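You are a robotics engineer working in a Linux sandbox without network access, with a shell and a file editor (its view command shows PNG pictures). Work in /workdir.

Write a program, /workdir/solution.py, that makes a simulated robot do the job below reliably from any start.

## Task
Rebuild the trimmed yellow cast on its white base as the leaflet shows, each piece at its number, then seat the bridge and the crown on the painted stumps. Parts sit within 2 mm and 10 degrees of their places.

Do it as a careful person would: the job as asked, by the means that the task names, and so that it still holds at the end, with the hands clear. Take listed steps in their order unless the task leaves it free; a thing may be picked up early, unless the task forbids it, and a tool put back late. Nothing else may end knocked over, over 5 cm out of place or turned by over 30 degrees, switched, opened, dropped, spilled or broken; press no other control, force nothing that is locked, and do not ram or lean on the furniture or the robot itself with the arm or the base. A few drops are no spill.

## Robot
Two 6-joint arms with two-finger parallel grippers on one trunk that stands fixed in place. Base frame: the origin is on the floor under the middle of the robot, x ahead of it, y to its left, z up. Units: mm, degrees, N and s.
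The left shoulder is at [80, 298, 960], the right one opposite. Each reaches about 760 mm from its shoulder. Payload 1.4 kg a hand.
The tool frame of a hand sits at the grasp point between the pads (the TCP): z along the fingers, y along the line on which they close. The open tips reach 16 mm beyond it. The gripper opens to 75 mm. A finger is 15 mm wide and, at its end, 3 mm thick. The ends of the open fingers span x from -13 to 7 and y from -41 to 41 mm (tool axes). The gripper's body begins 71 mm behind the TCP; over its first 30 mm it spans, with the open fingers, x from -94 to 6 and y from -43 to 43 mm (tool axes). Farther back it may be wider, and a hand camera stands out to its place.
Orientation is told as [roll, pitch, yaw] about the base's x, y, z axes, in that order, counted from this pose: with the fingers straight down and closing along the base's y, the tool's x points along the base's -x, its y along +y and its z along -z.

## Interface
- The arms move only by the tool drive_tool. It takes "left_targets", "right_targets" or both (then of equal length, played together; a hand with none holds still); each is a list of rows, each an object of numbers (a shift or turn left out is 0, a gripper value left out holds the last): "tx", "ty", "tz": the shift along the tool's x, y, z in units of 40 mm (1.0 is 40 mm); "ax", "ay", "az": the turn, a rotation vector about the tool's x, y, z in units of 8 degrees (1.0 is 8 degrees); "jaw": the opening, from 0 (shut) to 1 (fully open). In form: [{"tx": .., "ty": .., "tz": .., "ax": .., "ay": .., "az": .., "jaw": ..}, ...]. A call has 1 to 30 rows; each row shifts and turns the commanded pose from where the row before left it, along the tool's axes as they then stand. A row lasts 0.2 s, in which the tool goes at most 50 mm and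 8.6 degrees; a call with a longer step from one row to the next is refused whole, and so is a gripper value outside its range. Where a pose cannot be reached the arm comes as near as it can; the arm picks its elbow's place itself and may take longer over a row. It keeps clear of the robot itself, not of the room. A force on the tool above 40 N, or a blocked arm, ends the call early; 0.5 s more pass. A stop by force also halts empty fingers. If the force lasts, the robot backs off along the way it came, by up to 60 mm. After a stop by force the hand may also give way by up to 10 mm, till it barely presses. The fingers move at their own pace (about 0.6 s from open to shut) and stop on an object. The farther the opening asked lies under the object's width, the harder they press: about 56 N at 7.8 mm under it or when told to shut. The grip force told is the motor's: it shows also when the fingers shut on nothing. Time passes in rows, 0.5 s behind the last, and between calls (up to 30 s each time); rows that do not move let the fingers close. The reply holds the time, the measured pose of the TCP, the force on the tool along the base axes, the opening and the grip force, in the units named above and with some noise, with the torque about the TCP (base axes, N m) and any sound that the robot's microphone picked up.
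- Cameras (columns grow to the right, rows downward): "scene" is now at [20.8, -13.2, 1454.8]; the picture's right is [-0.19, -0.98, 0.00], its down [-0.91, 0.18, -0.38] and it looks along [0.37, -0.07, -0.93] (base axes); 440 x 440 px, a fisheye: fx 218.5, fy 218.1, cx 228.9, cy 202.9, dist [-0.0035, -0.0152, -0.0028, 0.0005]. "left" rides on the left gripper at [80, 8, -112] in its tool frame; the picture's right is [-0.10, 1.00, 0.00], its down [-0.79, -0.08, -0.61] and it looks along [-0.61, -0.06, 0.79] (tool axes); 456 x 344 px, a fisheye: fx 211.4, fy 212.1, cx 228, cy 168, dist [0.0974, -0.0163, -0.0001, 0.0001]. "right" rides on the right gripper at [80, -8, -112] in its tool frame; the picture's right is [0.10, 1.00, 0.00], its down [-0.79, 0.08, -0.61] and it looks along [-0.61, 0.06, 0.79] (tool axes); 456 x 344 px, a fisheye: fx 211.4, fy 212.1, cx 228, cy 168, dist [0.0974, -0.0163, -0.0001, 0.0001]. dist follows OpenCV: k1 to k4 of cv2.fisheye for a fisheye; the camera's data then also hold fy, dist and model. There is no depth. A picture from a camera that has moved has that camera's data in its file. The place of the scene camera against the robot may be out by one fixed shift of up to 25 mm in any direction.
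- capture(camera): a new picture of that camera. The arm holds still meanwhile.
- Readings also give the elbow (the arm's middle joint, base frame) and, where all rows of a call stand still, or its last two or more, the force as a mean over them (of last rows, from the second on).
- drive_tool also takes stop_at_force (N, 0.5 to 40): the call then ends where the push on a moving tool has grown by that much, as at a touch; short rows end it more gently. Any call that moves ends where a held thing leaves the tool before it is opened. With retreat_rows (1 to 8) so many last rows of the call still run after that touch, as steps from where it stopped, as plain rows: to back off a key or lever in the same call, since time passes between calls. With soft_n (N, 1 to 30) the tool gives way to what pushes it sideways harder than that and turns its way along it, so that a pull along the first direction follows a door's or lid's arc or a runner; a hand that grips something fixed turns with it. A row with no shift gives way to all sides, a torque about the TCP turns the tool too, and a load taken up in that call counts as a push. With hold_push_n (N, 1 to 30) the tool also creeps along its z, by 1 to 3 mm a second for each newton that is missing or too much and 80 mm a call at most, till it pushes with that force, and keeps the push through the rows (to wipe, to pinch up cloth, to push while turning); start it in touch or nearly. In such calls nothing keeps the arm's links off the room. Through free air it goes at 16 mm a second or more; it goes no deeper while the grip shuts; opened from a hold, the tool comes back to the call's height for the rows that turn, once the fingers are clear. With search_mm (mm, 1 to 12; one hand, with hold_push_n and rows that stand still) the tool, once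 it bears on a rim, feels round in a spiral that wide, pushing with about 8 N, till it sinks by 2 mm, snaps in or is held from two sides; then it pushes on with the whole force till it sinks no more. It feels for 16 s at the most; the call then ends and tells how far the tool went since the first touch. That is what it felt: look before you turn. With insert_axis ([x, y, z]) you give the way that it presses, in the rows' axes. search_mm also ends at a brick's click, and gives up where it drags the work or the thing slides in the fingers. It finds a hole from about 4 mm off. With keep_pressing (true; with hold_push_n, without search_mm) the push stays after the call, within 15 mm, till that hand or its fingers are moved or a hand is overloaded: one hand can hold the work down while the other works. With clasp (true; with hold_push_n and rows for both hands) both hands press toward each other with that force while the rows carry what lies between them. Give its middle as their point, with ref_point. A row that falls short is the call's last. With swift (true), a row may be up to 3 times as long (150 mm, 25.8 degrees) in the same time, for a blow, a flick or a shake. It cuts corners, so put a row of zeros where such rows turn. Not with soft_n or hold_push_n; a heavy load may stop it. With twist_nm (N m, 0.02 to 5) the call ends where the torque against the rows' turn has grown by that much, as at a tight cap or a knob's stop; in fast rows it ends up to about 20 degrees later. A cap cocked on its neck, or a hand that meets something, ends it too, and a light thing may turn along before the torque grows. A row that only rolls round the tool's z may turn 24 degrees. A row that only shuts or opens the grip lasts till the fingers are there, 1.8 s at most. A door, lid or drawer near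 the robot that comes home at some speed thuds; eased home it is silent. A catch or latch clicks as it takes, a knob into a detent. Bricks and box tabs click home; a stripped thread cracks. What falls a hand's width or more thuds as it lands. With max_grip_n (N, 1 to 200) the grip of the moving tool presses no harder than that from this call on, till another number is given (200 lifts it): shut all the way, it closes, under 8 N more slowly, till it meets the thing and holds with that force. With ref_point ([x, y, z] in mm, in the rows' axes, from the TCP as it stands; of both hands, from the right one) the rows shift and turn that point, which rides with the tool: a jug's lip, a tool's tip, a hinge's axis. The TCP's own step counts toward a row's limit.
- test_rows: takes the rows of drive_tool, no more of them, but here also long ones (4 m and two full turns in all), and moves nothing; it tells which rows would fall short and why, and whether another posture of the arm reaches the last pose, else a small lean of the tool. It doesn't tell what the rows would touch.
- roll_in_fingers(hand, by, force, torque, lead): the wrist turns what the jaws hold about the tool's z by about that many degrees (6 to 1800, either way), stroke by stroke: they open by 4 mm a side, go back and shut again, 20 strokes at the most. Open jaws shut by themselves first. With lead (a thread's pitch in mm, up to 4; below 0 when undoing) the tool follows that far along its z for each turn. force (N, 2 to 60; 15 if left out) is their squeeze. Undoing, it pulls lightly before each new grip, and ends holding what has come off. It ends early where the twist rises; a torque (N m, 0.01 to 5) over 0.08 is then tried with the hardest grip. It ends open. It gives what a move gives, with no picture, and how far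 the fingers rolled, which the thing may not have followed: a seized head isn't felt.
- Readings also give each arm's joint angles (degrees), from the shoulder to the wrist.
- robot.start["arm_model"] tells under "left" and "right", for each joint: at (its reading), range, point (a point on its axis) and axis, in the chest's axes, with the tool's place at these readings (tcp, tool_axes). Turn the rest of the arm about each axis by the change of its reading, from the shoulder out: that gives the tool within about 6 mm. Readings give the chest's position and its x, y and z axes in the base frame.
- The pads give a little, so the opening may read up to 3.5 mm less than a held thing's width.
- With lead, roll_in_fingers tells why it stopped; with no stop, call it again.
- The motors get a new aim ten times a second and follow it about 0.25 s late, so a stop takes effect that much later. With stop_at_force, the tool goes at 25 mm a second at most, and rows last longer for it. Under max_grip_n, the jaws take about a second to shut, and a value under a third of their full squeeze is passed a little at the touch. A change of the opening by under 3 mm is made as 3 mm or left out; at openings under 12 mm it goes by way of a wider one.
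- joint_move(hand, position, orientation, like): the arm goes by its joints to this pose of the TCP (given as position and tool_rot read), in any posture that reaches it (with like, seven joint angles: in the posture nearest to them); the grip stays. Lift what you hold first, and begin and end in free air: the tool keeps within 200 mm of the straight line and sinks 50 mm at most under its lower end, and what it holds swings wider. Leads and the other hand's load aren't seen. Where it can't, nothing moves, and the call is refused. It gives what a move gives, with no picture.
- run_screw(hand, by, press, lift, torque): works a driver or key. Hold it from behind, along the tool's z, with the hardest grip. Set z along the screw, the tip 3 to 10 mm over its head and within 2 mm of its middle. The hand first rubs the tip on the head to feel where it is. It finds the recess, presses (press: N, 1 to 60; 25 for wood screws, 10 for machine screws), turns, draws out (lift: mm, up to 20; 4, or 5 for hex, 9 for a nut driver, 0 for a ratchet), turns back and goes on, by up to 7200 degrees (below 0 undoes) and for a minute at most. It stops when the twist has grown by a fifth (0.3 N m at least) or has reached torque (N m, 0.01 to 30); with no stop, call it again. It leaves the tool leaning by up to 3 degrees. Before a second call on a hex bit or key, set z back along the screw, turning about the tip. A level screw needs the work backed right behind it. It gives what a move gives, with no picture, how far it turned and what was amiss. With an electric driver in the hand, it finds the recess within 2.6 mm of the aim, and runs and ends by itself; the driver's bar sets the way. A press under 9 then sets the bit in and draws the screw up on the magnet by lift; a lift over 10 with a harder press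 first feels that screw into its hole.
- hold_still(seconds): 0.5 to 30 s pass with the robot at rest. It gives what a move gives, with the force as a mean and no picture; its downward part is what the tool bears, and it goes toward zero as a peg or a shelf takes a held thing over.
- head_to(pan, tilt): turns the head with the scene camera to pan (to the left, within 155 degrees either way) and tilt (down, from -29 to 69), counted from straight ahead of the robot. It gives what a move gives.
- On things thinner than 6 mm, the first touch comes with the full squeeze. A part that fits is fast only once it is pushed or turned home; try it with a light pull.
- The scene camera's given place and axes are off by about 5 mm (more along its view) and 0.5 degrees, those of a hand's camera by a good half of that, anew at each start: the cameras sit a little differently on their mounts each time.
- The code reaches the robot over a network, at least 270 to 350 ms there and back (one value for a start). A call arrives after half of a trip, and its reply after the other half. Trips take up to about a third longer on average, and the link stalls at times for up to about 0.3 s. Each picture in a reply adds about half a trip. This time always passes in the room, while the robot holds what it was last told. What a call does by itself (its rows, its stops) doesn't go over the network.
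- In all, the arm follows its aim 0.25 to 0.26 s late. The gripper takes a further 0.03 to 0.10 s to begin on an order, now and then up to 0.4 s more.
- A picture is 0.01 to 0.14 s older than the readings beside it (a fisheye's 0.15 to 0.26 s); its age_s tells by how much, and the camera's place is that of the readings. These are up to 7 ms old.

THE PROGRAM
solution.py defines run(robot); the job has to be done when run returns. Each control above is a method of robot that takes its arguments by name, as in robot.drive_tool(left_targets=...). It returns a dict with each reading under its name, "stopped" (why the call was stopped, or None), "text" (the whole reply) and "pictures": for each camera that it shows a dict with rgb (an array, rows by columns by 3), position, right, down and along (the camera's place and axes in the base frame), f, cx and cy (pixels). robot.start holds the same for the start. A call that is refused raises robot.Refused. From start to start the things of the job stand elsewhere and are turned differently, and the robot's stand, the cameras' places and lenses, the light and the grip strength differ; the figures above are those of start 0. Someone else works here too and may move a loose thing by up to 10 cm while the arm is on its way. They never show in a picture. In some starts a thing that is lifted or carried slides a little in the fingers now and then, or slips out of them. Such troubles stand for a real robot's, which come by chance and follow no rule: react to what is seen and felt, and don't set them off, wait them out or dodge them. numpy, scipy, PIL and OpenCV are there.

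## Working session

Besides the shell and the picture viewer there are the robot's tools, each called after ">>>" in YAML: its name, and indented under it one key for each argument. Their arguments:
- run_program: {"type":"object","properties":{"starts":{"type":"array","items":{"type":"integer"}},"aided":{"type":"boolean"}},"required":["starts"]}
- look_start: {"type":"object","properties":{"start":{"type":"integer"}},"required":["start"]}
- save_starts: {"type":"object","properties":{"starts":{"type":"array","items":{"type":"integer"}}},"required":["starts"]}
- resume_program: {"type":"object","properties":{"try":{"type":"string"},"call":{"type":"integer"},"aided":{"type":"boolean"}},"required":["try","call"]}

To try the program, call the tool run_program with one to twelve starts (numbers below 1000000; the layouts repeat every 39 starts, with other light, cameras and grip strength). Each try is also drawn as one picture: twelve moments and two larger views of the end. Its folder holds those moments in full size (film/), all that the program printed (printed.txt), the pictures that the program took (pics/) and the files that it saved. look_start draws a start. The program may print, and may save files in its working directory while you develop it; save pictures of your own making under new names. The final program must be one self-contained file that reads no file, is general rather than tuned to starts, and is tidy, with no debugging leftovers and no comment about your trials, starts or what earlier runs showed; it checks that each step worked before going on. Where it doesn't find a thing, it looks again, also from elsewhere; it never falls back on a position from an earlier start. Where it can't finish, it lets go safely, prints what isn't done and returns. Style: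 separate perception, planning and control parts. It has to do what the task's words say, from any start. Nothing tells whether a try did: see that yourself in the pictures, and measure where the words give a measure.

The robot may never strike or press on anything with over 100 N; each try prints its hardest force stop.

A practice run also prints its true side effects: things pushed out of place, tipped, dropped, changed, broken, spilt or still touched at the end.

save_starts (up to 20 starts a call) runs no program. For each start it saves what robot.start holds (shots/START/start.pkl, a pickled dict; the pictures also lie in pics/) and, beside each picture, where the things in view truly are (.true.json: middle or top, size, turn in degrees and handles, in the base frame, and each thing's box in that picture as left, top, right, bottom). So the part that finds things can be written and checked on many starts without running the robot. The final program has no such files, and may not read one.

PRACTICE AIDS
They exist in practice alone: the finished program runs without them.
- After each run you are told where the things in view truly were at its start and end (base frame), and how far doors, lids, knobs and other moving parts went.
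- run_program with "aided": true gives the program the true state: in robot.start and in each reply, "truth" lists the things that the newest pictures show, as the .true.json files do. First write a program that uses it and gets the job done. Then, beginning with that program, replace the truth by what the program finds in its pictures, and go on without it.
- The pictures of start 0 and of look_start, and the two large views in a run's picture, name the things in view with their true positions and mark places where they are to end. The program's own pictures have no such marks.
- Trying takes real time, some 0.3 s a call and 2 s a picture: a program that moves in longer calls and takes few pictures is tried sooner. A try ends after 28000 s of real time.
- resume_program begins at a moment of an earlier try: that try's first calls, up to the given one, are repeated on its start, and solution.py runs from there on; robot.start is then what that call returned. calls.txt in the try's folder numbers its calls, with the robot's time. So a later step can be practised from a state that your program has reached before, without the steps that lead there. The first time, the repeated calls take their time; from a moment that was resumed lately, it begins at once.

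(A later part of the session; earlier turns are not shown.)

```bash
cd /workdir && cat src/45_survey.py src/35_finding.py
```

```text
# ======================================================================================
# Perception: the survey of the bench, and telling which part lies how.
# ======================================================================================

CELL = 3.0
GRID = level_grid((490, 0), (390, 540), CELL, BENCH)
CLUTTER = 58.0


def cell_of(points):
    index = np.round((points[..., :2] - GRID[0, 0, :2]) / CELL).astype(int)
    return np.clip(index[..., 0], 0, GRID.shape[0] - 1), np.clip(index[..., 1], 0, GRID.shape[1] - 1)


def disc(radius):
    size = 2 * int(round(radius)) + 1
    return cv2.getStructuringElement(cv2.MORPH_ELLIPSE, (size, size))


def white_gains(picture, base):
    """The gains that make the top of the base neutral."""
    points = apply(base, level_grid((0, 0), 28, 2, 0))
    colours = picture.sample(picture.project(points)).reshape(-1, 3)
    colours = colours[(colours.min(1) > 45) & (colours.max(1) < 250)]
    return np.median(colours / colours[:, 1:2], 0) / np.exp([0.01, 0, -0.02]) if len(colours) > 100 else np.ones(3)


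class Survey:
    """Gathers what pictures tell of each cell of the bench: how low it is free, and its colour."""

    LEVELS = np.array([0, 8, RACK_TOP, 24, 34, 46])
    RANGE = 340.0
    # Where parts are sought: their material, and the height of their middle on the bench or in a rack.
    LAYERS = (("yellow", 6.0), ("yellow", 17.0), ("porcelain", 4.5), ("porcelain", 26.0))

    def __init__(self):
        self.free = np.zeros((len(self.LEVELS),) + GRID.shape[:2], np.uint8)
        self.wood, self.seen = np.zeros((2,) + GRID.shape[:2], np.uint8)
        self.cleared = np.full(GRID.shape[:2], CLUTTER)
        self.ayes, self.noes = np.zeros((2, len(self.LAYERS)) + GRID.shape[:2], np.uint8)

    def add(self, picture):
        def at(height, mask):
            points = GRID + [0, 0, height]
            near = np.linalg.norm(points - picture.camera[:3, 3], axis=2) < self.RANGE
            pixels = picture.project(points[near])
            whole = np.round(pixels[picture.covers(pixels)]).astype(int)
            near[near] = picture.covers(pixels)
            values = np.zeros(near.shape + mask.shape[2:], np.uint8)
            values[near] = mask[whole[:, 1], whole[:, 0]]
            return values

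        masks = {name: np.uint8(picture.map_of(name) > 0.45) for name in ("bench", "wood", "yellow", "porcelain")}
        green = picture.rgb[..., 1]
        masks["bench"] &= green > max(50, 0.55 * np.percentile(np.r_[0, green[masks["bench"] > 0]], 80))
        bench, ground = cv2.erode(masks["bench"], disc(1)), cv2.erode(masks["bench"] | masks["wood"], disc(1))
        self.free += np.maximum.accumulate([at(level, ground if level >= RACK_TOP else bench) for level in self.LEVELS])
        self.wood += at(RACK_TOP, masks["wood"])
        self.seen += at(0, np.uint8(green > 30))
        masks["porcelain"] &= picture.rgb.min(2) > 40
        for layer, (material, height) in enumerate(self.LAYERS):
            mask = ndimage.grey_opening(masks[material], 2)
            votes = at(height, np.dstack([cv2.dilate(mask, disc(1)), ground & (1 - cv2.dilate(mask, disc(3)))]))
            self.ayes[layer] += votes[..., 0]
            self.noes[layer] += votes[..., 1]

    def forget(self, middle, radius):
        """Drops what was seen of parts near a point."""
        near = np.linalg.norm(GRID[..., :2] - middle[:2], axis=2) < radius
        self.ayes[:, near] = self.noes[:, near] = 0

    def bench(self):
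        """The cells where the bench is bare."""
        bare = cv2.morphologyEx(np.uint8(self.free[0] >= np.maximum(2, 0.3 * self.seen)), cv2.MORPH_OPEN, disc(1))
        labels, count = ndimage.label(bare)
        return (np.bincount(labels.ravel()) > 150)[labels] & (bare > 0)

    def racks(self):
        """The cells of the wooden racks, with what stands on them."""
        wood = cv2.morphologyEx(np.uint8((self.wood >= 2) & (self.free[0] <= self.wood // 3)), cv2.MORPH_OPEN, disc(2))
        labels, count = ndimage.label(cv2.morphologyEx(wood, cv2.MORPH_CLOSE, disc(7)) & np.uint8(self.free[0] <= 2 + self.wood // 3))
        return ndimage.binary_fill_holes((np.bincount(labels.ravel()) > 150)[labels] & (labels > 0))

    def extent(self):
        """The cells within the outline of the bench, as far as it was seen."""
        cells = np.zeros(GRID.shape[:2], np.uint8)
        if self.bench().any():
            cv2.fillConvexPoly(cells, cv2.convexHull(np.argwhere(self.bench())[:, ::-1].astype(np.int32)), 1)
        return cv2.dilate(cells, disc(1)) > 0

    def heights(self):
        """An upper bound of how high things stand in each cell; nothing stands beside the bench."""
        heights = np.r_[self.LEVELS, CLUTTER][(self.free < 2).sum(0)]
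        heights[self.racks()] = RACK_TOP
        return np.where(cv2.erode(np.uint8(self.extent()), disc(4)) | ~self.bench().any(), heights, 0)

    def spots(self, material):
        """The places that show a material from several sides, the clearest first."""
        layers = [k for k, layer in enumerate(self.LAYERS) if layer[0] == material]
        ayes, noes = self.ayes[layers].astype(np.float32), self.noes[layers].astype(np.float32)
        scores = ndimage.gaussian_filter((ayes - noes) / (ayes + noes + 1.5), (0, 0.8, 0.8)) * self.extent()
        if material == "porcelain":
            around = np.float32(disc(8)) - np.pad(disc(5), 3)
            scores[0] *= cv2.filter2D(np.float32(self.bench() | self.racks()), -1, around / around.sum()) > 0.7
            scores[1] *= cv2.erode(np.uint8(self.racks()), disc(2))
        score, spots = scores.max(0), []
        while score.max() > 0.25 and len(spots) < 20:
            cell = np.unravel_index(score.argmax(), score.shape)
            spots.append(GRID[cell] + [0, 0, self.LAYERS[layers[scores[(slice(None), *cell)].argmax()]][1]])
            score[np.linalg.norm(GRID - GRID[cell], axis=2) < 16] = 0
        return spots

    def rack_heading(self, point):
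        """The heading of the rack under a point, whose y runs along it toward that point, or None."""
        labels = ndimage.label(self.racks())[0]
        cells = GRID[(labels == labels[cell_of(point)]) & (labels > 0)]
        if len(cells) * CELL ** 2 < 0.4 * np.prod(RACK_SIZE):
            return None
        middle, size, angle = cv2.minAreaRect(np.float32(cells[:, :2]))
        angle += 90 * (size[0] > size[1])
        return angle + 180 * (turn("z", angle)[:2, 1] @ (point[:2] - middle) < 0)


# The surfaces that cannot be told from a part's material by their colour.
ALIKE = {"yellow": ("yellow", "red", "green", "blue"), "porcelain": ("porcelain", "white", "hidden")}


def colour_map(picture, material):
    """How far each pixel looks like a part of that material, its painted stump included."""
    return np.max([picture.map_of(colour) for colour in (ALIKE[material] if material == "yellow" else [material])], 0)


class Patch:
    """What a view shows of a material around a point, squared to the line of sight, to match outlines with."""

    STEP, HALF = 0.7, 36

    def __init__(self, view, material, point, reach):
        self.eye, self.point, self.margin = view.camera[:3, 3], point, int(reach / self.STEP)
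        self.distance, along = np.linalg.norm(point - self.eye), unit(point - self.eye)
        across = unit(np.cross(along, view.camera[:3, 1]))
        self.axes = np.array([across, np.cross(along, across), along])
        cells = np.arange(-self.HALF - self.margin, self.HALF + self.margin + 1) * self.STEP
        points = point + np.dstack(np.meshgrid(cells, cells)) @ self.axes[:2]
        pixels = view.picture.pixels(apply(inverse(view.camera), points))
        depth, known, _ = (a.reshape(pixels.shape[:2]) for a in view.meets(view.others, pixels.reshape(-1, 2)))
        telling = view.picture.covers(pixels) & (depth > self.distance - 8) & ~np.isin(known, ALIKE[material])
        telling &= view.gloom(view.picture.sample(pixels)) < 0.5
        colour = view.picture.sample(pixels, colour_map(view.picture, material))
        self.gains = np.float32(np.clip(4 * (colour - 0.35), -1, 1) * telling)
        self.penalty = 0.15 * ((np.mgrid[-self.margin:self.margin + 1, -self.margin:self.margin + 1] * self.STEP) ** 2).sum(0)

    def match(self, lumps):
        """The area (square mm) that convex lumps explain where they fit best, and the shift to there."""
        middle, mask = middle_of(np.vstack(lumps)), np.zeros((2 * self.HALF + 1,) * 2, np.uint8)
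        aside = (self.point - middle) @ self.axes[:2].T @ self.axes[:2]
        for points in lumps:
            local = (points + aside - self.eye) @ self.axes.T
            cells = local[:, :2] / local[:, 2:] * self.distance / self.STEP + self.HALF
            cv2.fillConvexPoly(mask, cv2.convexHull(np.int32(16 * cells)), 1, shift=4)
        scores = cv2.matchTemplate(self.gains, np.float32(mask), cv2.TM_CCORR) * self.STEP ** 2 - self.penalty
        row, column = np.unravel_index(scores.argmax(), scores.shape)
        move = (np.array([column, row]) - self.margin) * self.STEP @ self.axes[:2]
        return scores[row, column], aside + move * ((middle - self.eye) @ self.axes[2]) / self.distance


def number_contrast(view, pose, side):
    """How much darker than its face the number's place shows on the outer (-1) or inner (1) face, or None."""
    normal = side * pose[:3, 1]
    if normal @ unit(view.camera[:3, 3] - pose[:3, 3]) < 0.4:
        return None
    points = apply(inverse(view.camera) @ pose @ shift(0, 7 * side, 5) @ turn("x", 90), level_grid((0, 0), (1.8, 2.7), 0.3, 0))
    red = view.picture.sample(view.picture.pixels(points))[..., 0]
    return 1 - np.percentile(red, 12) / max(np.percentile(red, 88), 1)


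def agreement(part, fit, views):
    """How well a fitted part explains the views: by its edges, its area, its stump's colour and its number."""
    overlaps, stump, numbers = [], [], []
    for view, pose in zip(views, fit.poses):
        corners = view.picture.pixels(apply(inverse(view.camera) @ pose, part.hull))
        grid = np.moveaxis(np.mgrid[tuple(slice(int(low) - 8, int(high) + 9) for low, high in zip(corners.min(0), corners.max(0)))], 0, -1)
        _, material, index = (a.reshape(grid.shape[:2]) for a in view.meets([(part.shape, pose)] + view.others, grid.reshape(-1, 2)))
        drawn = (index >= 0) & view.picture.covers(grid)
        near = (cv2.dilate(np.uint8(drawn), disc(8)) > 0) & (drawn | ~np.isin(material, ALIKE[part.material])) & view.picture.covers(grid)
        seen = near & (view.picture.sample(grid, colour_map(view.picture, part.material)) > 0.35)
        drawn &= seen | (view.gloom(view.picture.sample(grid)) < 0.5)
        overlaps.append((drawn & seen).sum() / ((drawn | seen).sum() + 1))
        for colour in ("red", "green", "blue"):
            painted = (seen if part in PIECES else drawn) & (view.picture.sample(grid, view.picture.map_of(colour)) > 0.4)
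            due = drawn & (material == colour)
            stump.append([(painted & due).sum(), (painted | due).sum()])
        if part in PIECES:
            contrasts = [(side, number_contrast(view, pose, side)) for side in (-1, 1)]
            numbers += [-side * np.clip(contrast - 0.2, -0.15, 0.15) for side, contrast in contrasts if contrast is not None]
    matched, due = np.sum(stump + [[10, 10]], 0)
    return np.mean(overlaps) + 0.5 * fit.support + 0.3 * (matched / due - 1) + np.sum(numbers) / max(1, len(numbers))


@dataclass
class Find:
    """A part as it was found, in a rack or not, with the height of the surface that bears it, if one does."""
    part: Part
    pose: np.ndarray
    racked: bool = False
    floor: float = BENCH
    score: float = 0.0

    @property
    def middle(self):
        return apply(self.pose, self.part.middle)

    def lumps(self):
        """The convex lumps of it that can show."""
        return [apply(self.pose, points) for points in self.part.shape.parts if not self.racked or points[:, 2].min() > -1]

    def seen_in(self, view):
        """That view, with the rack as one more body that hides things."""
        return replace(view, others=view.others + [(self.part.rack, self.pose)] * self.racked)

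    def moved_to(self, pose, score=0.0):
        """The find at a fitted pose, put back on what bears it."""
        if self.racked or (self.floor is not None and lean(self.pose) < 1):
            pose = shift(*pose[:2, 3], self.pose[2, 3]) @ turn("z", heading(pose))
        elif self.floor is not None:
            rest = max(self.part.rests, key=lambda rest: rest[2, :3] @ pose[2, :3])
            if self.part in PIECES and rest[2, :3] @ pose[2, :3] > np.cos(np.radians(10)):
                pose = turned_to(pose, turn("z", heading(pose @ inverse(rest))) @ rest, self.part.middle)
            pose = shift(0, 0, self.floor - apply(pose, self.part.hull)[:, 2].min()) @ pose
        return Find(self.part, pose, self.racked, self.floor, score)

    def on_floor(self, floor, pose, eye):
        """The find on a floor of another height, in the line of sight in which an eye saw it at a pose."""
        sight = apply(pose, self.part.middle) - eye
        middle = eye + sight * (self.middle[2] + floor - self.floor - eye[2]) / sight[2]
        return replace(self, pose=shift(*middle - self.middle) @ self.pose, floor=floor)


def level_shift(views, point, moves, damping):
    """The level shift of a point that agrees best with those that the views show across their lines of sight."""
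    sights = [unit(point - view.camera[:3, 3]) for view in views]
    rows = np.vstack([(np.eye(3) - np.outer(sight, sight))[:, :2] for sight in sights])
    return np.r_[np.linalg.solve(rows.T @ rows + damping * np.eye(2), rows.T @ np.concatenate(moves)), 0]


def refit(guess, views, patches, across, up, tilt, yaw):
    """Fits a find anew, from where its outline matches the views' colours; it may be off by those spreads."""
    moves = np.array([patch.match(guess.lumps())[1] for patch in patches])
    step = level_shift(views, guess.middle, moves, (up ** 2 + 0.5) / across ** 2)
    start = guess.moved_to(shift(*step) @ guess.pose)
    sights = unit([start.middle - view.camera[:3, 3] for view in views])
    rest = moves - step - ((moves - step) * sights).sum(1, keepdims=True) * sights
    views = [start.seen_in(view) for view in views]
    prior = information((across, across, up), (tilt, tilt, yaw))
    fit = fit_shape(guess.part.shape, start.pose, prior, views, (4, 3, 2), guess.pose, rest)
    discord = np.mean([np.sum((pose - fit.pose)[:3, 3] ** 2) for pose in fit.poses])
    return guess.moved_to(fit.pose, agreement(guess.part, fit, views) - 0.003 * discord), fit


def identify(parts, views, point, racked, floor, yaws):
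    """Which of the parts, all of one material, lies at a point and how: the likely finds, the best first."""
    patches = [Patch(view, parts[0].material, point, 13) for view in views]
    guesses = []
    for part in parts:
        for rest in [shift(0, 0, part.racked - RACK_TOP - part.foot) @ part.upright] if racked else part.rests:
            finds = [Find(part, shift(*point[:2], floor) @ turn("z", yaw) @ rest, racked, floor) for yaw in yaws]
            area = np.array([sum(patch.match(find.lumps())[0] for patch in patches) for find in finds])
            best = (area >= np.maximum(np.roll(area, 1), np.roll(area, -1))) | (len(yaws) < 8)
            guesses += [(area[k], finds[k]) for k in np.flatnonzero(best & (area > 15 * len(views)))]
    guesses = sorted(guesses, key=lambda item: -item[0])[:8 + 2 * len(parts)]
    tilt, yaw = (2, 4) if parts[0] in PIECES else (8, 1)
    finds = [refit(guess, views, patches, 7, 1.0, tilt if lean(guess.pose) > 1 else 0.4, yaw if len(yaws) < 8 else 15)[0]
             for _, guess in guesses]
    return sorted(finds, key=lambda find: -find.score)


def lies_otherwise(find, view):
    """Whether a view is explained much better by another way of lying than the find's."""
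    rivals = [] if find.racked else identify([find.part], [view], find.middle, False, find.floor, range(0, 360, 15))
    return any(rival.score > find.score + 0.08 and abs(rival.pose[2, :3] @ find.pose[2, :3]) < 0.7 for rival in rivals)


# ======================================================================================
# Perception: finding things without a close guess.
# ======================================================================================

def level_grid(middle, half, step, height):
    """Points on a level plane around a middle, indexed by x and y."""
    x, y = (np.arange(m - h, m + h + step / 2, step) for m, h in zip(middle[:2], np.broadcast_to(half, 2)))
    return np.dstack([*np.meshgrid(x, y, indexing="ij"), np.full((len(x), len(y)), float(height))])


def find_white_disc(picture, middle, half):
    """The likeliest middle of the base: a white disc that has bench or wood around it."""
    step = 2.5
    grid = level_grid(middle, np.add(half, 70), step, BENCH + BASE_HEIGHT - 8)
    pixels = picture.project(grid)
    white, yellow, bench, wood = (picture.sample(pixels, picture.map_of(m)) for m in ("white", "yellow", "bench", "wood"))
    white *= np.clip((picture.sample(pixels).mean(2) - 40) / 25, 0, 1)
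    radius = step * np.hypot(*np.mgrid[-28:29, -28:29])
    disc, rim = (mask.astype(np.float32) / mask.sum() for mask in (radius < 46, (radius > 53) & (radius < 68)))
    inside = white + 0.5 * yellow - bench - wood
    score = cv2.filter2D(inside, -1, disc) + cv2.filter2D(bench + wood - 0.5 * white, -1, rim)
    score = score[28:-28, 28:-28]
    best = np.unravel_index(score.argmax(), score.shape)
    return grid[28:-28, 28:-28][best] if score[best] > 0.45 else None


def track_base(view, guess, seated=(), reaches=(5, 3, 2, 2), spread=(10, 5)):
    """Fits the base, with the parts that are seated on it, in one view."""
    return fit_shape(cast_shape(tuple(seated)), guess, information(*spread), [view], reaches)


def follow_base(view, guess, seated, play):
    """Fits the base near a guess that may be off by some play, from several starts if the first is in doubt."""
    fits = []
    for x, y in np.vstack([(0, 0), ring(play, 6)]):
        fits.append(track_base(view, shift(x, y, 0) @ guess, seated, (6, 4, 2, 2), (3, 0.8)))
        if fits[-1].support > 0.88 or not play:
            break
    return max(fits, key=lambda fit: fit.support)


def find_base(view, middle, half, seated=()):
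    """Seeks the white disc, then in it the block's outline and its dark sockets and numbers."""
    centre = find_white_disc(view.picture, middle, half)
    if centre is None:
        return None
    step, top = 1.25, BENCH + BASE_HEIGHT
    grid = level_grid(centre, 90, step, top)
    grey = np.log(view.picture.sample(view.picture.project(grid)).min(2) + 5)
    white = view.picture.sample(view.picture.project(grid), view.picture.map_of("white"))
    square = np.ones((9, 9), np.uint8)
    spots = np.minimum(cv2.morphologyEx(grey, cv2.MORPH_BLACKHAT, square), 0.6) * cv2.morphologyEx(white, cv2.MORPH_CLOSE, square)
    steps = np.minimum(np.hypot(*np.gradient(grey)), 0.12) * cv2.dilate(white, square[:3, :3]) / 0.2
    spots, steps = (cv2.GaussianBlur(m, (0, 0), 1.3) - cv2.GaussianBlur(m, (0, 0), 5) for m in (spots, steps))
    dark = np.array([socket[:2] for socket, piece in zip(SOCKETS, PIECES) if piece not in seated] + BASE_DIGITS)
    outline = BASE.points[(BASE.part == 0) & (BASE.points[:, 2] > -0.01), :2][::4]
    margin, rated = 42, []
    size = len(grid) - 2 * margin
    for angle, scale in itertools.product(range(0, 360, 5), (0.88, 0.94, 1.0, 1.06, 1.12)):
        score = 0
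        for image, points in ((spots, dark), (steps, outline)):
            cells = np.round(points @ turn("z", angle)[:2, :2].T * scale / step).astype(int) + margin
            score = score + sum(image[i:i + size, j:j + size] for i, j in cells) / len(cells)
        i, j = np.unravel_index(score.argmax(), score.shape)
        eye = view.camera[:3, 3]
        rated.append((score[i, j], shift(*(eye + (grid[i + margin, j + margin] - eye) / scale)) @ turn("z", angle)))
    rated.sort(key=lambda item: -item[0])
    fits = [track_base(view, guess, seated, (7, 5, 3, 2, 2)) for _, guess in rated[:8]]
    best = max(fits, key=lambda fit: fit.support)
    return best if best.support > 0.75 and best.evidence > 40 else None


def find_leaflet(pictures, middle, half, angles):
    """The pose at which the leaflet's outline is brightest inside against its outside."""
    across, up = np.linspace(-0.45, 0.45, 6) * LEAFLET_WIDTH, np.linspace(0.1, 0.9, 4) * LEAFLET_LENGTH
    rim = np.array([(x, 0, z) for x in across for z in (0, LEAFLET_LENGTH)]
                   + [(side * LEAFLET_WIDTH / 2, 0, z) for z in up for side in (-1, 1)])
    outward = np.array([(0, 0, side) for _ in across for side in (-1, 1)] + [(side, 0, 0) for _ in up for side in (-1, 1)])
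    papers = [np.log(cv2.morphologyEx(p.rgb.min(2), cv2.MORPH_CLOSE, np.ones((3, 3))) + 30) for p in pictures]
    for step, band in ((12, 14), (4, 6), (1.5, 3)):
        places, best = level_grid(middle, half, step, BENCH).reshape(-1, 3), (-np.inf,)
        for angle in np.arange(angles[0], angles[1] + 0.1, step / 3):
            probes = [places[:, None] + apply(turn("z", angle) @ LEAFLET_FACE, rim + k * band * outward) for k in (-1, 1)]
            score = 0
            for picture, paper in zip(pictures, papers):
                inner, outer = (picture.project(points) for points in probes)
                contrast = np.clip(picture.sample(inner, paper) - picture.sample(outer, paper), -0.1, 0.3)
                score = score + (contrast * picture.covers(inner) * picture.covers(outer)).mean(1)
            best = max(best, (score.max(), angle, tuple(places[score.argmax()])))
        score, angle, middle = best
        half, angles = 1.5 * step, (angle - step / 2, angle + step / 2)
    return shift(*middle) @ turn("z", angle) if score > 0.07 else None
```

```bash
cd /workdir && ls runs/040 runs/040/* | head -60; cat dev/env.py | head -60; cat dev/t_opt2.py dev/t_noway.py; cat dev/harness.py
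```

```text
import glob,pickle,json,sys,time
for _f in sorted(glob.glob('/workdir/src/*.py')): exec(compile(open(_f).read(),_f,'exec'))
np.set_printoptions(suppress=True,precision=2,linewidth=200)
def loadpic(f,white=(1,1,1)):
    d=json.load(open(f[:-4]+'.json')); d['rgb']=cv2.imread(f)[...,::-1]
    return Picture(d,white)
def things(s):
    th={}
    for c in ['scene','left','right']:
        for t in json.load(open(f'/workdir/shots/{s}/pics/000_{c}.true.json'))['things']: th[t['name']]=t
    return th
def draw(view,bodies,size=360,half=None,rot=True,text='',ticks=True,centre=None):
    pic=view.picture
    uv=pic.pixels(apply(inverse(view.camera)@bodies[0][1],bodies[0][0].corners))
    c=(uv.min(0)+uv.max(0))/2 if centre is None else np.array(centre,float); half=half or max(14,np.ptp(uv,axis=0).max()*0.62); k=size/2/half; sg=-1 if rot else 1
    g=(np.arange(size)-size/2+.5)/k*sg
    im=pic.sample(np.stack(np.meshgrid(g+c[0],g+c[1]),-1),interpolation=cv2.INTER_CUBIC)
    im=np.clip(im*235/max(1,np.percentile(im,99.5)),0,255).astype(np.uint8)[...,::-1].copy()
    to=lambda p:tuple(np.int32(((p-c)*k*sg+size/2-.5)*16))
    for sh,T in bodies:
        e=Edges(view,sh,T,2)
        if not len(e.index): continue
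        gap,sure,tot=e.misses(T,0.8)
        for p,n,gp,t,f in zip(e.pixels,e.normal,gap,tot,e.faint):
            col=(255,0,255) if t<0.2 else (255,200,0) if f else (0,0,255)
            cv2.circle(im,to(p),14,col,-1,cv2.LINE_AA,4)
            if t>0.2 and ticks: cv2.line(im,to(p),to(p+n*gp*3),(0,255,0),1,cv2.LINE_AA,4)
    cv2.putText(im,text,(3,13),0,.42,(0,255,255),1,cv2.LINE_AA)
    return im
def sheet(ims,cols,out='/workdir/dev/a.png'):
    ims=list(ims)
    while len(ims)%cols: ims.append(np.zeros_like(ims[0]))
    cv2.imwrite(out,np.vstack([np.hstack(ims[i:i+cols]) for i in range(0,len(ims),cols)]))
sys.modules['<run_path>']=sys.modules['__main__']
def get_proxy(): return None
def loadck(f): return pickle.loads(pickle.load(open(f,'rb'))[1])
def loadlog(d):
    L=pickle.load(open(d+'/log.pkl','rb'))
    for e in L:
        if e.get('kind')=='pic':
            fs=sorted(glob.glob(d+'/pics/*_%s.png'%e['hand'])); e['dir']=d
    return L
def logpic(e):
    d=json.load(open('/workdir/shots/0/pics/000_left.json')); d['rgb']=e['rgb']; p=Picture(d); p.camera=e['camera']; p.joints=e['joints']; p.opening=e['opening']; return p
def whole(p,scale=1):
    return cv2.resize(np.uint8(np.clip(p.rgb,0,255))[::-1,::-1,::-1],None,fx=scale,fy=scale,interpolation=cv2.INTER_AREA)

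def note(**k): pass
def _by_name(name): return [p for p in PARTS if p.name==name][0]
def say(*a): pass
def shot(*a,**k): pass
def fmt(c): return (np.asarray(c)*[1,1,1,57.3,57.3,57.3]).round(1)
def budget(): pass
exec(open("dev/env.py").read())
w,=loadck(sys.argv[1]); part=PARTS[int(sys.argv[2])]; room=w.room; find=room.loose[part]
cals=[a.calibration for a in w.arms]; G=grips_of(part); T=find.pose@G.poses
fair=fair_grips(T,G.widths,find.floor)
rows={}
for j in np.flatnonzero(fair):
    key=tuple(np.r_[T[j,:3,2],T[j,:2,0]].round(1))
    rise=hover_rise(T[j],part,find.pose)
    m=[min(c.kinematics.margin(c.joints_for(lifted(T[j],r))) for r in(0,rise)) for c in cals]
    if max(m)<-3: continue
    b,t=room.clearance(lifted(T[j],max(0,4-(tip_heights(T[j],G.widths[j])-find.floor))),G.widths[j]+PICK_PLAY,part)
    r=(G.costs[j].round(1),np.round(m),b.round(),t.round(1),cals[1].joints_for(T[j]).round(),unit(apply(T[j],(80,0,-112))-find.middle)[2].round(2))
    if key not in rows or r[0]<rows[key][0]: rows[key]=r
for k,r in rows.items(): print(np.array(k),*r)
print(find.pose.round(2))
exec(open("dev/env.py").read())
L=loadlog('runs/'+sys.argv[1])
e=[e for e in L if e['kind']=='noway'][0]; cal,room,start,goal,opening,load=pickle.loads(e['state'])
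ends=cal.tool(np.array([start,goal])); print(e['call'],start,goal,ends[:,:3,3],ends[:,:3,2],room.clearance(ends,opening),cal.kinematics.margin(np.array([start,goal])),room.base[:3,3],room.leaflet[:3,3],room.leaflet_doubt)
for k in (0,1):
  for pts,wide in((HAND_BODY,True),(finger_points(opening),False)):
    P=apply(ends[k],pts); d=room.distances(P,None,wide); j=d.argmin(); print(k,wide,d[j].round(1),P[j].round(),pts[j],'leaflet',room.from_leaflet(P[j]).round(1),'base',room.from_base(P[j]).round(1),'trunk',room.from_trunk(P[j]).round(1))
print([ (e['call'],e['kind']) for e in L if e['call']>90 and e['kind']!='send'][:14])
READY=Workplace.READY
for a,b in((start,goal),(start,READY),(READY,goal),(Workplace.PARKED,goal)):
    print(route(cal,room,a,b,opening,load) is not None)
print(cal.joints_for(ends), cal.kinematics.margin(cal.joints_for(ends)))
print([(e['call'],e['now'].round(1),e['commands'][-1].round(1)) for e in L if e['kind']=='send' and e['hand']=='left'][-2:])


import pickle, sys, types, base64, zlib, time, traceback
np.set_printoptions(suppress=True, precision=2, linewidth=200)
PROXY=None; LOG=[]
def get_proxy(): return PROXY
class Proxy:
    def __init__(self, robot):
        global PROXY
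        self.r=robot; self.n=0; self.start=robot.start; self.Refused=robot.Refused; PROXY=self; self.last=robot.start
        m=types.ModuleType(__name__); m.__dict__.update(globals()); sys.modules[__name__]=m
    def __reduce__(self): return (get_proxy,())
    def __getattr__(self,name):
        if name.startswith('__'): raise AttributeError(name)
        def call(**k):
            self.n+=1; self.last=getattr(self.r,name)(**k); return self.last
        return call
def checkpoint(name,*state):
    pickle.dump((PROXY.n,pickle.dumps(state)),open('ck_%s.pkl'%name,'wb')); say('CK',name)
def restore():
    n,s=pickle.loads(zlib.decompress(base64.b64decode(CK))); PROXY.n=n; return pickle.loads(s)
def note(**k): LOG.append(dict(k,call=PROXY.n))
def save_log(): pickle.dump(LOG,open('log.pkl','wb'))
def snap(arm,**k):
    p=arm.look(); note(kind='pic',hand=arm.hand,camera=p.camera,joints=p.joints,tool=arm.tool,opening=arm.opening,**k); return p
def _by_name(name): return [p for p in PARTS if p.name==name][0]
Part.__reduce__=lambda self:(_by_name,(self.name,))

def fmt(c): return (np.asarray(c)*[1,1,1,57.3,57.3,57.3]).round(1)
def say(*a): open('say.txt','a').write(' '.join([str(PROXY.n)]+[re.sub(r' +',' ',str(x)).replace('[ ','[').replace(' ]',']') for x in a])+'\n')
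import re
def shot(arm,view,what,parts,**k):
    p=view.picture; note(kind='shot',what=what,hand=arm.hand,rgb=cv2.imencode('.png',np.uint8(np.clip(p.rgb,0,255)))[1],camera=view.camera,opening=arm.opening,tool=arm.tool,joints=arm.joints,parts=parts,focal=p.focal,centre=p.centre,dist=p.distortion,truth=PROXY.last.get('truth'),**k)
TROUBLES=[]
def budget():
    TROUBLES.append(1)
    if len(TROUBLES)>=LIMIT: raise RuntimeError('too many troubles')
LIMIT=9ls: cannot access 'runs/040': No such file or directory
ls: cannot access 'runs/040/*': No such file or directory
```

```bash
cd /workdir && ls runs | tail -14; for d in runs/040*; do echo == $d; cat $d/printed.txt | cut -c1-150 | head -14; done
```

```text
037_start6
038_start1
038_start3
038_start7
038_start8
039_start0
040_start1
040_start11
040_start12
040_start14
040_start16
040_start3
040_start7
040_start9
== runs/040_start1
Trouble: no grip takes the green die to its seat
Trouble: no grip takes the green die to its seat
Trouble: no grip takes the green die to its seat
Trouble: the green die is not where it was
Trouble: no grip takes the green die to its seat
Trouble: no grip takes the green die to its seat
Trouble: no grip takes the green die to its seat
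Trouble: no grip takes the green die to its seat
Trouble: no grip takes the green die to its seat
"the %s is not seated" % part.name)
    ~~~~~~~~~~~~^^^^^^^^^^^^^^^^^^^^^^^^^^^^^^^^^^^^^^^^^^^^^^^^^
  File "solution.py", line 2699, in persist
    self.recover(trouble)
    ~~~~~~~~~~~~^^^^^^^^^
== runs/040_start11
Trouble: the green die does not sit right
Trouble: the green die is not where it was
Trouble: the green die is not where it was
t.name)
    ~~~~~~~~~~~~^^^^^^^^^^^^^^^^^^^^^^^^^^^^^^^^^^^^^^^^^^^^^^^^^
  File "solution.py", line 2700, in persist
    return step(trouble)
  File "solution.py", line 2740, in attempt
    find = None if self.hold else self.room.loose.get(part) or self.seek(part)
                                                               ~~~~~~~~~^^^^^^
  File "solution.py", line 2291, in seek
    raise Hopeless("the %s is not to be found" % part.name)
<run_path>.Hopeless: the green die is not to be found

== runs/040_start12
Trouble: no grip takes the molar piece to its seat
Trouble: no grip takes the molar piece to its seat
Trouble: no grip takes the molar piece to its seat
Trouble: no grip takes the molar piece to its seat
Trouble: no grip takes the molar piece to its seat
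Trouble: no grip takes the molar piece to its seat
Trouble: no grip takes the molar piece to its seat
Trouble: no grip takes the molar piece to its seat
Trouble: no grip takes the molar piece to its seat
"the %s is not seated" % part.name)
    ~~~~~~~~~~~~^^^^^^^^^^^^^^^^^^^^^^^^^^^^^^^^^^^^^^^^^^^^^^^^^
  File "solution.py", line 2699, in persist
    self.recover(trouble)
    ~~~~~~~~~~~~^^^^^^^^^
== runs/040_start14
Trouble: the right arm was stopped: stopped in row 7 (right hand): the held thing left the tool; the commanded pose is now the measured one
Trouble: no grip takes the long front piece to its seat
Trouble: no grip takes the long front piece to its seat
Trouble: no grip takes the long front piece to its seat
Trouble: no grip takes the long front piece to its seat
Trouble: no grip takes the long front piece to its seat
Trouble: no grip takes the long front piece to its seat
Trouble: no grip takes the long front piece to its seat
Trouble: no grip takes the long front piece to its seat
"the %s is not seated" % part.name)
    ~~~~~~~~~~~~^^^^^^^^^^^^^^^^^^^^^^^^^^^^^^^^^^^^^^^^^^^^^^^^^
  File "solution.py", line 2699, in persist
    self.recover(trouble)
    ~~~~~~~~~~~~^^^^^^^^^
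== runs/040_start16
Trouble: the fingers do not hold the gap piece as meant
Trouble: the fingers do not hold the gap piece as meant
Trouble: the blue die is not where it was
Trouble: the blue die is not where it was
Trouble: no grip takes the blue die to its seat
Trouble: no grip takes the blue die to its seat
Trouble: no grip takes the blue die to its seat
Trouble: the blue die is not where it was
Trouble: the bridge is not where it was
"the %s is not seated" % part.name)
    ~~~~~~~~~~~~^^^^^^^^^^^^^^^^^^^^^^^^^^^^^^^^^^^^^^^^^^^^^^^^^
  File "solution.py", line 2699, in persist
    self.recover(trouble)
    ~~~~~~~~~~~~^^^^^^^^^
== runs/040_start3
Trouble: the left camera does not see the base well
Trouble: the left arm was stopped: stopped in row 6 (left hand): the held thing left the tool; the commanded pose is now the measured one
Trouble: no grip takes the molar piece to its seat
Trouble: no grip takes the molar piece to its seat
Trouble: no grip takes the molar piece to its seat
Trouble: no grip takes the molar piece to its seat
Trouble: no grip takes the molar piece to its seat
Trouble: no grip takes the molar piece to its seat
Trouble: no grip takes the molar piece to its seat
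"the %s is not seated" % part.name)
    ~~~~~~~~~~~~^^^^^^^^^^^^^^^^^^^^^^^^^^^^^^^^^^^^^^^^^^^^^^^^^
  File "solution.py", line 2699, in persist
    self.recover(trouble)
    ~~~~~~~~~~~~^^^^^^^^^
== runs/040_start7
Trouble: the bridge does not go in
DONE
== runs/040_start9
Trouble: the right arm was stopped: stopped in row 9 (right hand): the force on the tool passed its limit at 40 N (the readings are from after the sto
Trouble: no clear way for the right arm
Trouble: no clear way for the right arm
Trouble: no clear way for the right arm
Trouble: no clear way for the right arm
Trouble: no clear way for the right arm
Trouble: no clear way for the right arm
Trouble: no clear way for the right arm
Trouble: no clear way for the right arm
"the %s is not seated" % part.name)
    ~~~~~~~~~~~~^^^^^^^^^^^^^^^^^^^^^^^^^^^^^^^^^^^^^^^^^^^^^^^^^
  File "solution.py", line 2699, in persist
    self.recover(trouble)
    ~~~~~~~~~~~~^^^^^^^^^
```

```bash
cd /workdir && ls runs/040_start12 runs/040_start12/film; python dev/t_opt2.py runs/040_start12/ck_6.pkl 6 | head -40; python dev/t_opt2.py runs/040_start1/ck_5.pkl 5 | head -40; cat dev/t_nogrip.py; cat dev/t_all.py
```

```text
runs/040_start12:
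calls.txt
ck_0.pkl
ck_1.pkl
ck_2.pkl
ck_3.pkl
ck_4.pkl
ck_5.pkl
ck_6.pkl
film
film.png
log.pkl
pics
printed.txt
say.txt
solution.py

runs/040_start12/film:
00_0s.png
01_36s.png
02_84s.png
03_138s.png
04_197s.png
05_292s.png
06_412s.png
07_575s.png
08_790s.png
09_931s.png
10_1092s.png
11_1221s.png
[[  -0.03    1.      0.08  611.18]
 [  -0.      0.08   -1.   -182.72]
 [  -1.     -0.03    0.    744.63]
 [   0.      0.      0.      1.  ]]
[ 0.1  0.5 -0.9  0.2  0.8] -0.1 [-10.  -2.] 2.0 -2.7 [  7.  85.  24.  55.  62. 117.] 0.99
[ 0.2  0.6 -0.8  0.2  0.8] -0.1 [-13.  -2.] -8.0 -4.9 [  5.  81.  37.  43.  55. 117.] 1.0
[ 0.2  0.7 -0.7  0.2  0.7] -0.1 [-18.  -3.] -18.0 -19.2 [  3.  79.  45.  34.  48. 118.] 0.99
[ 0.2  0.7 -0.7 -0.2 -0.7] -0.1 [-20.  -3.] -33.0 4.0 [  9.  81.  28.  45.  50. -55.] 0.17
[ 0.2  0.8 -0.6 -0.2 -0.6] -0.1 [-26.  19.] -54.0 4.0 [  7.  76.  43.  31.  43. -53.] 0.05
[ 0.8 -0.2 -0.6 -0.6  0.2] 0.0 [-9. 49.] -42.0 4.0 [ 23.  63.  73.  -5. 120.  28.] 0.05
[ 0.7 -0.2 -0.7 -0.7  0.2] 0.0 [-9. 39.] -29.0 4.0 [ 22.  65.  63.  10. 116.  30.] 0.18
[ 0.6 -0.2 -0.8 -0.8  0.2] 0.0 [-9. 22.] -20.0 4.0 [ 21.  71.  47.  27. 111.  32.] 0.32
[[  -0.27    0.96    0.    652.06]
 [  -0.96   -0.27    0.   -122.66]
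 [   0.      0.      1.    749.8 ]
 [   0.      0.      0.      1.  ]]
exec(open('/workdir/dev/env.py').read())
w,=loadck(sys.argv[1]); room=w.room; cals=[a.calibration for a in w.arms]
p=PARTS[int(sys.argv[2])]; f=room.loose[p]
print('find',f.pose[:3,3].round(),heading(f.pose).round(),lean(f.pose),f.racked,'base',room.base[:3,3].round(),heading(room.base).round(),'leaflet',room.leaflet[:3,3].round(),heading(room.leaflet).round(),room.from_leaflet(f.middle))
for give in (0,.7,1.4,2.8):
    pl=Planner(p,room,cals,(),give)
    tools=f.pose@pl.grips.poses
    a=pl.rest_costs(pl.grips,f.pose,f.floor,False); b=pl.rest_costs(pl.grips,f.pose,f.floor,True)
    print(give,'reach',np.isfinite(a).sum(1),'clear',np.isfinite(b).sum(1),'finish',np.isfinite(pl.finish).sum(1))
im=cv2.applyColorMap(np.uint8(room.heights*4.3),cv2.COLORMAP_JET)
for q in room.loose.values(): cv2.circle(im,tuple(int(c) for c in cell_of(q.middle)[::-1]),3,(255,255,255) if q is f else (0,0,0),1)
cv2.circle(im,tuple(int(c) for c in cell_of(room.base[:3,3])[::-1]),15,(255,255,255),1)
cv2.imwrite('dev/a.png',cv2.resize(im[::-1,::-1][90:240,60:300],None,fx=4,fy=4,interpolation=0))
exec(open('/workdir/dev/env.py').read())
def room_of(s):
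    th=things(s); r=Room(); r.leaflet_doubt=8; rng=np.random.default_rng(s)
    for f in sorted(glob.glob('/workdir/runs/*_start%d/pics/*.true.json'%s))[:60]:
        for t in json.load(open(f))['things']: th.setdefault(t['name'],t)
    b=th['white cast base']; r.base=shift(*b['centre'][:2],794)@turn('z',b['yaw'])
    t=th.get('cast leaflet'); r.leaflet=shift(*t['centre'][:2],BENCH)@turn('z',t['yaw'])@shift(0,-96,0) if t else shift(900,0,BENCH)@turn('z',-90)
    H=np.zeros(GRID.shape[:2],np.float32)
    for n,t in th.items():
        part=[p for p in PARTS if n.endswith(p.name)]
        if part:
            p=part[0]; racked=t['foot_top_z'][0]>743
            rest=p.rests[1+rng.integers(2)] if t['tilt']>45 else shift(0,0,p.racked-p.foot)@p.upright if racked else p.upright
            r.loose[p]=Find(p,shift(*t['centre'][:2],BENCH)@turn('z',t['yaw'])@rest,racked,BENCH+RACK_TOP*racked)
        elif 'base' not in n and 'leaflet' not in n:
            loc=apply(inverse(shift(*t['centre'][:2],BENCH)@turn('z',t['yaw'])),GRID)
            H[(np.abs(loc[...,:2])<np.array(t['size'][:2])/2+2).all(-1)]=RACK_TOP if 'rack' in n else t['foot_top_z'][1]-740
    r.heights,r.wide_heights=cv2.dilate(H,disc(1)),cv2.dilate(H,disc(5))
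    r.open_bench=(H==0)&(r.from_base(GRID)>5)&(r.from_leaflet(GRID+[0,0,10])>5)&(GRID[...,0]>270)&(np.abs(GRID[...,1])<350)
    return r
cals=[Calibration(h) for h in('left','right')]
if sys.argv[0].endswith('t_all.py'):
  t=time.time(); print([len(grips_of(p).costs) for p in PARTS],round(time.time()-t))
  for s in eval(sys.argv[1]):
    room=room_of(s); row='%d'%s
    for p in PARTS:
        row+=' '+p.name[:3]+':'
        if p in room.loose:
          f=room.loose[p]
          try:
            for it in range(4):
                pl=Planner(p,room,cals); i,g=pl.first_grip(f); T=f.pose@g.poses; del room.loose[p]
                d=pl.destination(i,inverse(g.poses),g.widths,T[:3,3])
                if d is None:
                    tool=room.base@p.seat@g.poses; gap=room.clearance(lifted(tool,.55*p.entry),g.widths-1,p)[1]
                    row+='%d/%.1f/%.0f'%(np.degrees(np.arcsin(g.poses[2,0])),g.costs,min(gap,9)); break
                row+='S' if lean(d)<10 else 'L'; f=room.loose[p]=Find(p,d)
          except Trouble as e: row+='NOGRIP'; room.loose.pop(p,None)
        room.seated.append(p)
    print(row,flush=True)
```

```bash
cd /workdir && cat src/20_models.py | sed -n 1,237p
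```

```text
# ======================================================================================
# The things of the job, as shapes.
# ======================================================================================

BENCH = 740.0
BASE_HEIGHT = 54.0

# In the base's frame the top face is at z = 0 and the front teeth are toward -y.
BASE_OUTLINE = [(12.01, -40.81), (30.22, -30.70), (41.23, -8.66), (41.24, 23.52), (30.16, 35.65)]
# Sockets 1 to 7: x, y, the angle of the outward direction, and the outer and inner widths.
SOCKETS = [(-25.49, 12.54, 185.4, 5.35, 3.68), (-23.89, 2.18, 193.5, 5.35, 3.68), (-21.04, -6.49, 203.1, 5.35, 3.68),
           (-11.57, -19.51, 234.6, 9.34, 5.75), (14.63, -16.95, 316.2, 9.34, 5.75), (23.99, 2.22, 346.5, 5.35, 3.68),
           (25.60, 12.55, 354.6, 5.35, 3.68)]
SOCKET_LENGTH = 8.03
BASE_DIGITS = [(-37.2, 11.3), (-35.3, -0.5), (-31.6, -10.9), (-18.2, -28.9), (23.0, -24.9), (35.2, -0.4), (37.2, 12.3)]


def prism(outline, bottom, top):
    return [(x, y, z) for z in (bottom, top) for x, y in outline]


def box(low, high):
    return np.array(list(itertools.product(*zip(low, high))), float)


def ring(radius, count=16):
    angles = np.arange(count) * 2 * np.pi / count
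    return radius * np.c_[np.cos(angles), np.sin(angles)]


def socket_pose(index):
    """A socket's mouth in the base's frame: its -y points out of the arch."""
    x, y, outward, _, _ = SOCKETS[index]
    return shift(x, y, 0) @ turn("z", outward + 90)


def base_shape():
    outline = BASE_OUTLINE + [(-x, y) for x, y in BASE_OUTLINE[::-1]]
    half, holes = SOCKET_LENGTH / 2, []
    for index, (_, _, _, outer, inner) in enumerate(SOCKETS):
        mouth = [(-outer / 2, -half, 0), (outer / 2, -half, 0), (inner / 2, half, 0), (-inner / 2, half, 0)]
        holes.append((apply(socket_pose(index), mouth), (0, 0, 1), "dark"))
    return Shape([(prism(outline, -13, 0), "white"), (prism(ring(49), -16, -12), "hidden")], holes, spacing=1.3)


BASE = base_shape()

# The cast is an arch that is sawn into seven pieces. Places on it are lengths from the front's middle.
# A piece's frame is at the root of its peg, with x along the arch and -y pointing out of it.
PIECE_NAMES = ("red die", "gap piece", "blue die", "short front piece", "long front piece", "green die", "molar piece")
ENDS = ((-52.9, -43.7), (-42.9, -32.75), (-32.05, -25.3), (-24.55, -0.05), (0.3, 32.15), (32.8, 42.9), (43.6, 52.85))
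PEG_PLACES = (-48.3, -37.82, -28.64, -12.31, 16.31, 37.82, 48.3)
PEG_LENGTH, STUMP_FOOT, STUMP_HEIGHT, RIM_GAP = 9.8, 13.3, 4.6, 0.2
# Half of a cross-section, as (y, z).
DIE_SECTION = ((7, 0), (7, 10.4), (3.5, STUMP_FOOT))
GAP_SECTION = ((7, 0), (7, 9.85), (2.5, 12.45))
GUM_SECTION = ((7, 0), (7, 9.85), (4.4, 12.7), (2.2, 14.2))
# Place, width, depth, height, and the share of the width and of the depth that is left near the top.
TEETH = ((2.4, 4.1, 5.6, 21.2, 1.0, 0.54), (8.2, 4.9, 5.5, 21.3, 1.0, 0.54), (14.65, 6.1, 7.0, 20.9, 0.82, 0.59),
         (21.4, 5.6, 8.1, 19.8, 1.0, 0.94), (28.6, 6.4, 8.3, 19.7, 0.91, 0.94), (48.3, 9.3, 9.7, 20.8, 1.0, 0.98))
# Length, outer width and inner width, at the root and at the tip.
SMALL_PEG, LARGE_PEG = ((7.1, 3.8, 2.8), (5.8, 2.6, 1.85)), ((7.1, 7.9, 4.9), (5.6, 6.5, 4.1))
# The colour, and the width and depth at the foot and at the top.
STUMPS = {0: ("red", (5.5, 6.0), (4.2, 4.8)), 2: ("blue", (3.3, 5.1), (2.4, 3.9)), 5: ("green", (5.5, 6.0), (4.2, 4.8))}
# The porcelain teeth, by the piece that they sit on: width, depth and height of the rim and of three rings.
CAPS = {0: ((7.3, 8.2, 0), (9.2, 10.3, 2.8), (9.5, 10.0, 5.5), (7.7, 7.9, 7.6)),
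        1: ((5.4, 4.9, 1.2), (10.3, 10.5, 3.0), (10.5, 10.1, 5.6), (8.3, 7.7, 7.7)),
        2: ((4.8, 6.3, 0), (6.6, 8.5, 3.4), (6.8, 8.0, 5.7), (4.4, 6.4, 7.8)),
        5: ((7.2, 7.5, 0), (9.8, 10.4, 3.0), (9.6, 9.9, 4.9), (8.4, 8.2, 7.0))}
# The racks: a board, and the height at which the porcelain sits on its posts.
RACK_SIZE, RACK_TOP, POST_HEIGHT = (48.0, 190.0), 14.8, 7.5


def arch_pose(place):
    x = 26.04 * np.sin(np.linspace(-1.5, 1.5, 601))
    y = 23.83 - 46.87 * (1 - np.abs(x / 26.04) ** 2.25) ** (1 / 2.25)
    length = np.r_[0, np.cumsum(np.hypot(np.diff(x), np.diff(y)))]
    angle = np.degrees(np.arctan2(np.gradient(y), np.gradient(x)))
    x, y, angle = (np.interp(place + length[-1] / 2, length, column) for column in (x, y, angle))
    return shift(x, y, 0) @ turn("z", angle)


def oval(width, depth, height, corners=8):
    circle = ring(1, 2 * corners)[1::2]
    outline = np.sign(circle) * np.abs(circle) ** 0.77 * [width, depth] * (0.49 + 0.24 / corners)
    return np.c_[outline, np.full(corners, height)]


def oblong(width, depth, height):
    return np.array([(x * width / 2, y * depth / 2, height) for x, y in ((-1, -1), (1, -1), (1, 1), (-1, 1))])


def tooth(width, depth, height, upper_width, upper_depth):
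    upper = width * upper_width, depth * upper_depth
    return np.vstack([oval(0.8 * width, 0.8 * depth, 12.6), oval(width, depth, 15.1),
                      oval(*upper, height - 1.7), oval(0.65 * upper[0], 0.6 * upper[1], height)])


def piece_shape(index):
    own = inverse(arch_pose(PEG_PLACES[index]))
    start, end = ENDS[index]
    teeth = [(side * place, size) for place, *size in TEETH for side in (-1, 1)
             if start < side * place < end and index not in STUMPS]
    half = DIE_SECTION if index in STUMPS else GUM_SECTION if teeth else GAP_SECTION
    section = [(0, side * y - 0.2 * (len(teeth) > 1), z) for y, z in half for side in (-1, 1)]
    slices = [apply(own @ arch_pose(place), section) for place in np.linspace(start, end, max(1, len(teeth)) + 1)]
    parts = [(np.vstack(pair), "yellow") for pair in zip(slices, slices[1:])]
    parts += [(apply(own @ arch_pose(place), tooth(*size)), "yellow") for place, size in teeth]
    peg = zip(LARGE_PEG if len(teeth) > 1 else SMALL_PEG, (0.3, -PEG_LENGTH))
    parts.append(([(side * width / 2, y * length / 2, z) for (length, outer, inner), z in peg
                   for y, width in ((-1, outer), (1, inner)) for side in (-1, 1)], "yellow"))
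    if index in STUMPS:
        colour, foot, top = STUMPS[index]
        parts.append((np.vstack([oblong(*foot, STUMP_FOOT - 0.1), oblong(*top, STUMP_FOOT + STUMP_HEIGHT)]), colour))
    return Shape(parts)


def porcelain_shape(middle, indices):
    """Porcelain teeth in the frame of the middle one, which is at the level of their rims."""
    parts = []
    for index in indices:
        rim, *rings = CAPS[index]
        points = np.vstack([oblong(*rim) if index in STUMPS else oval(*rim)] + [oval(*size, 12) for size in rings])
        parts.append((apply(inverse(arch_pose(PEG_PLACES[middle])) @ arch_pose(PEG_PLACES[index]), points), "porcelain"))
    return Shape(parts)


def resting_poses(shape):
    """The poses in which a shape lies steady on the plane z = 0, the steadiest first."""
    volumes = [ConvexHull(points).volume for points in shape.parts]
    middle = np.average([points.mean(0) for points in shape.parts], 0, volumes)
    hull, found = ConvexHull(shape.corners), []
    for plane in np.unique(hull.equations.round(3), axis=0):
        axes = Rotation.align_vectors([[0, 0, -1]], [plane[:3]])[0].as_matrix()
        points = (shape.corners - middle) @ axes.T
        height = -points[:, 2].min()
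        foot = ConvexHull(points[points[:, 2] < 0.25 - height, :2], qhull_options="QJ")
        found.append((-foot.equations[:, 2].max() / height, shift(0, 0, height) @ make_pose(axes) @ shift(*-middle)))
    poses = []
    for steadiness, pose in sorted(found, key=lambda item: -item[0]):
        if steadiness > 0.045 and all(pose[2, :3] @ other[2, :3] < 0.95 for other in poses):
            poses.append(pose)
    return poses


def rack_shape(middle=None, indices=()):
    """The bit of a rack under a part, in that part's frame, with the posts for those porcelain teeth."""
    top = -POST_HEIGHT if indices else 0.0
    posts = [(apply(inverse(arch_pose(PEG_PLACES[middle])) @ arch_pose(PEG_PLACES[index]),
                    np.vstack([oblong(*STUMPS[index][1], z) for z in (top, 0)])), "porcelain") for index in indices]
    return Shape([(box((-20, -20, top - RACK_TOP), (20, 20, top)), "wood")] + posts, spacing=20)


@dataclass(eq=False)
class Part:
    """A thing to be placed: its seat in the base's frame, and how high over that it enters.

    It stands upright on the plane z = -foot of its own frame. In a rack, its origin is at the height racked.
    """
    name: str
    shape: Shape
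    material: str
    seat: np.ndarray
    entry: float
    foot: float
    racked: float
    rack: Shape

    def __post_init__(self):
        self.hull = self.shape.corners[ConvexHull(self.shape.corners).vertices]
        self.middle = middle_of(self.hull)
        self.wide = np.ptp(self.hull[:, 0]) > 20
        self.upright = shift(*-self.middle[:2], self.foot)
        self.rests = [self.upright] + [pose for pose in resting_poses(self.shape) if lean(pose) > 15][:9]


PIECES = [Part(name, piece_shape(index), "yellow", arch_pose(PEG_PLACES[index]), PEG_LENGTH, PEG_LENGTH, RACK_TOP, rack_shape())
          for index, name in enumerate(PIECE_NAMES)]
BRIDGE, CROWN = (Part(name, porcelain_shape(middle, indices), "porcelain", PIECES[middle].seat @ shift(0, 0, STUMP_FOOT + RIM_GAP),
                      STUMP_HEIGHT - RIM_GAP, 0.0, RACK_TOP + POST_HEIGHT, rack_shape(middle, [k for k in indices if k in STUMPS]))
                 for name, middle, indices in (("bridge", 1, (0, 1, 2)), ("crown", 5, (5,))))
PARTS = PIECES + [BRIDGE, CROWN]


def set_in_order(parts):
    return [part for part in PARTS if part in parts]


@functools.lru_cache(maxsize=None)
def cast_shape(seated):
    """The base with those parts in their seats."""
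    lumps = list(zip(BASE.parts, BASE.materials))
    for part in seated:
        lumps += [(apply(part.seat, points), material) for points, material in zip(part.shape.parts, part.shape.materials)]
    return Shape(lumps, [mark for mark, piece in zip(BASE.marks, PIECES) if piece not in seated], spacing=1.3)


# The leaflet's frame is on the bench under the middle of its lower edge, with y toward its back.
LEAFLET_WIDTH, LEAFLET_LENGTH, LEAFLET_LEAN, LEAFLET_DEPTH = 420.0, 297.0, 30.0, 193.0
LEAFLET_FACE = shift(0, 0, 7.5) @ turn("x", -LEAFLET_LEAN)
LEAFLET = Shape([(apply(LEAFLET_FACE, box((-LEAFLET_WIDTH / 2, 0, 0), (LEAFLET_WIDTH / 2, 1, LEAFLET_LENGTH))), "white")], spacing=6)

# The hand, in its tool frame.
CAMERA_AXES = np.array([[-0.0978, 0.9952, 0.0], [-0.7864, -0.0773, -0.6127], [-0.6098, -0.0599, 0.7903]]).T
FULL_OPENING = 75.0


def camera_mount(hand):
    mirror = np.diag([1.0, 1.0 if hand == "left" else -1.0, 1.0])
    axes = mirror @ CAMERA_AXES @ np.diag([mirror[1, 1], 1, 1])
    return make_pose(Rotation.from_matrix(axes).as_matrix(), mirror @ [80, 8, -112])


# Cuts through a finger: z, the x of its back edge, and from the closing plane the y of the inner
# and outer face at its front edge and of the inner face at its back edge.
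FINGER_FRONT = 6.0
FINGER_CUTS = ((15.4, -6.7, 0.0, 2.55, 0.0), (-11.7, -32.0, 1.2, 7.44, 1.2), (-38.0, -64.0, 3.0, 18.4, 5.0), (-60.0, -90.0, 4.0, 24.0, 6.0))
# The corners of a finger's inner face, and the point between the pads that a grip is steered by.
PAD_CORNERS = np.array([(6.5, 0, 16), (-5.5, 0, 16), (-32, 0, -11.7), (-64, 0, -38), (6.5, 0, -38)])
PAD_MIDDLE = np.array([0.0, 0.0, 12.0])


@functools.lru_cache(maxsize=None)
def fingers_shape(tenths):
    """Both fingers in the tool's frame, at an opening in tenths of a mm."""
    parts = []
    for side in (-1, 1):
        cuts = [[(x, side * (tenths / 20 + y), z) for x, y in ((FINGER_FRONT, inner), (FINGER_FRONT, outer), (back, rear), (back, rear + 0.5 * outer))]
                for z, back, inner, outer, rear in FINGER_CUTS]
        parts += [(cuts[0] + cuts[1], "black"), (cuts[1] + cuts[2], "black"), (cuts[2] + cuts[3], "hidden")]
    return Shape(parts, spacing=1.5)


def fingers(opening):
    return fingers_shape(max(0, round(10 * opening)))
```

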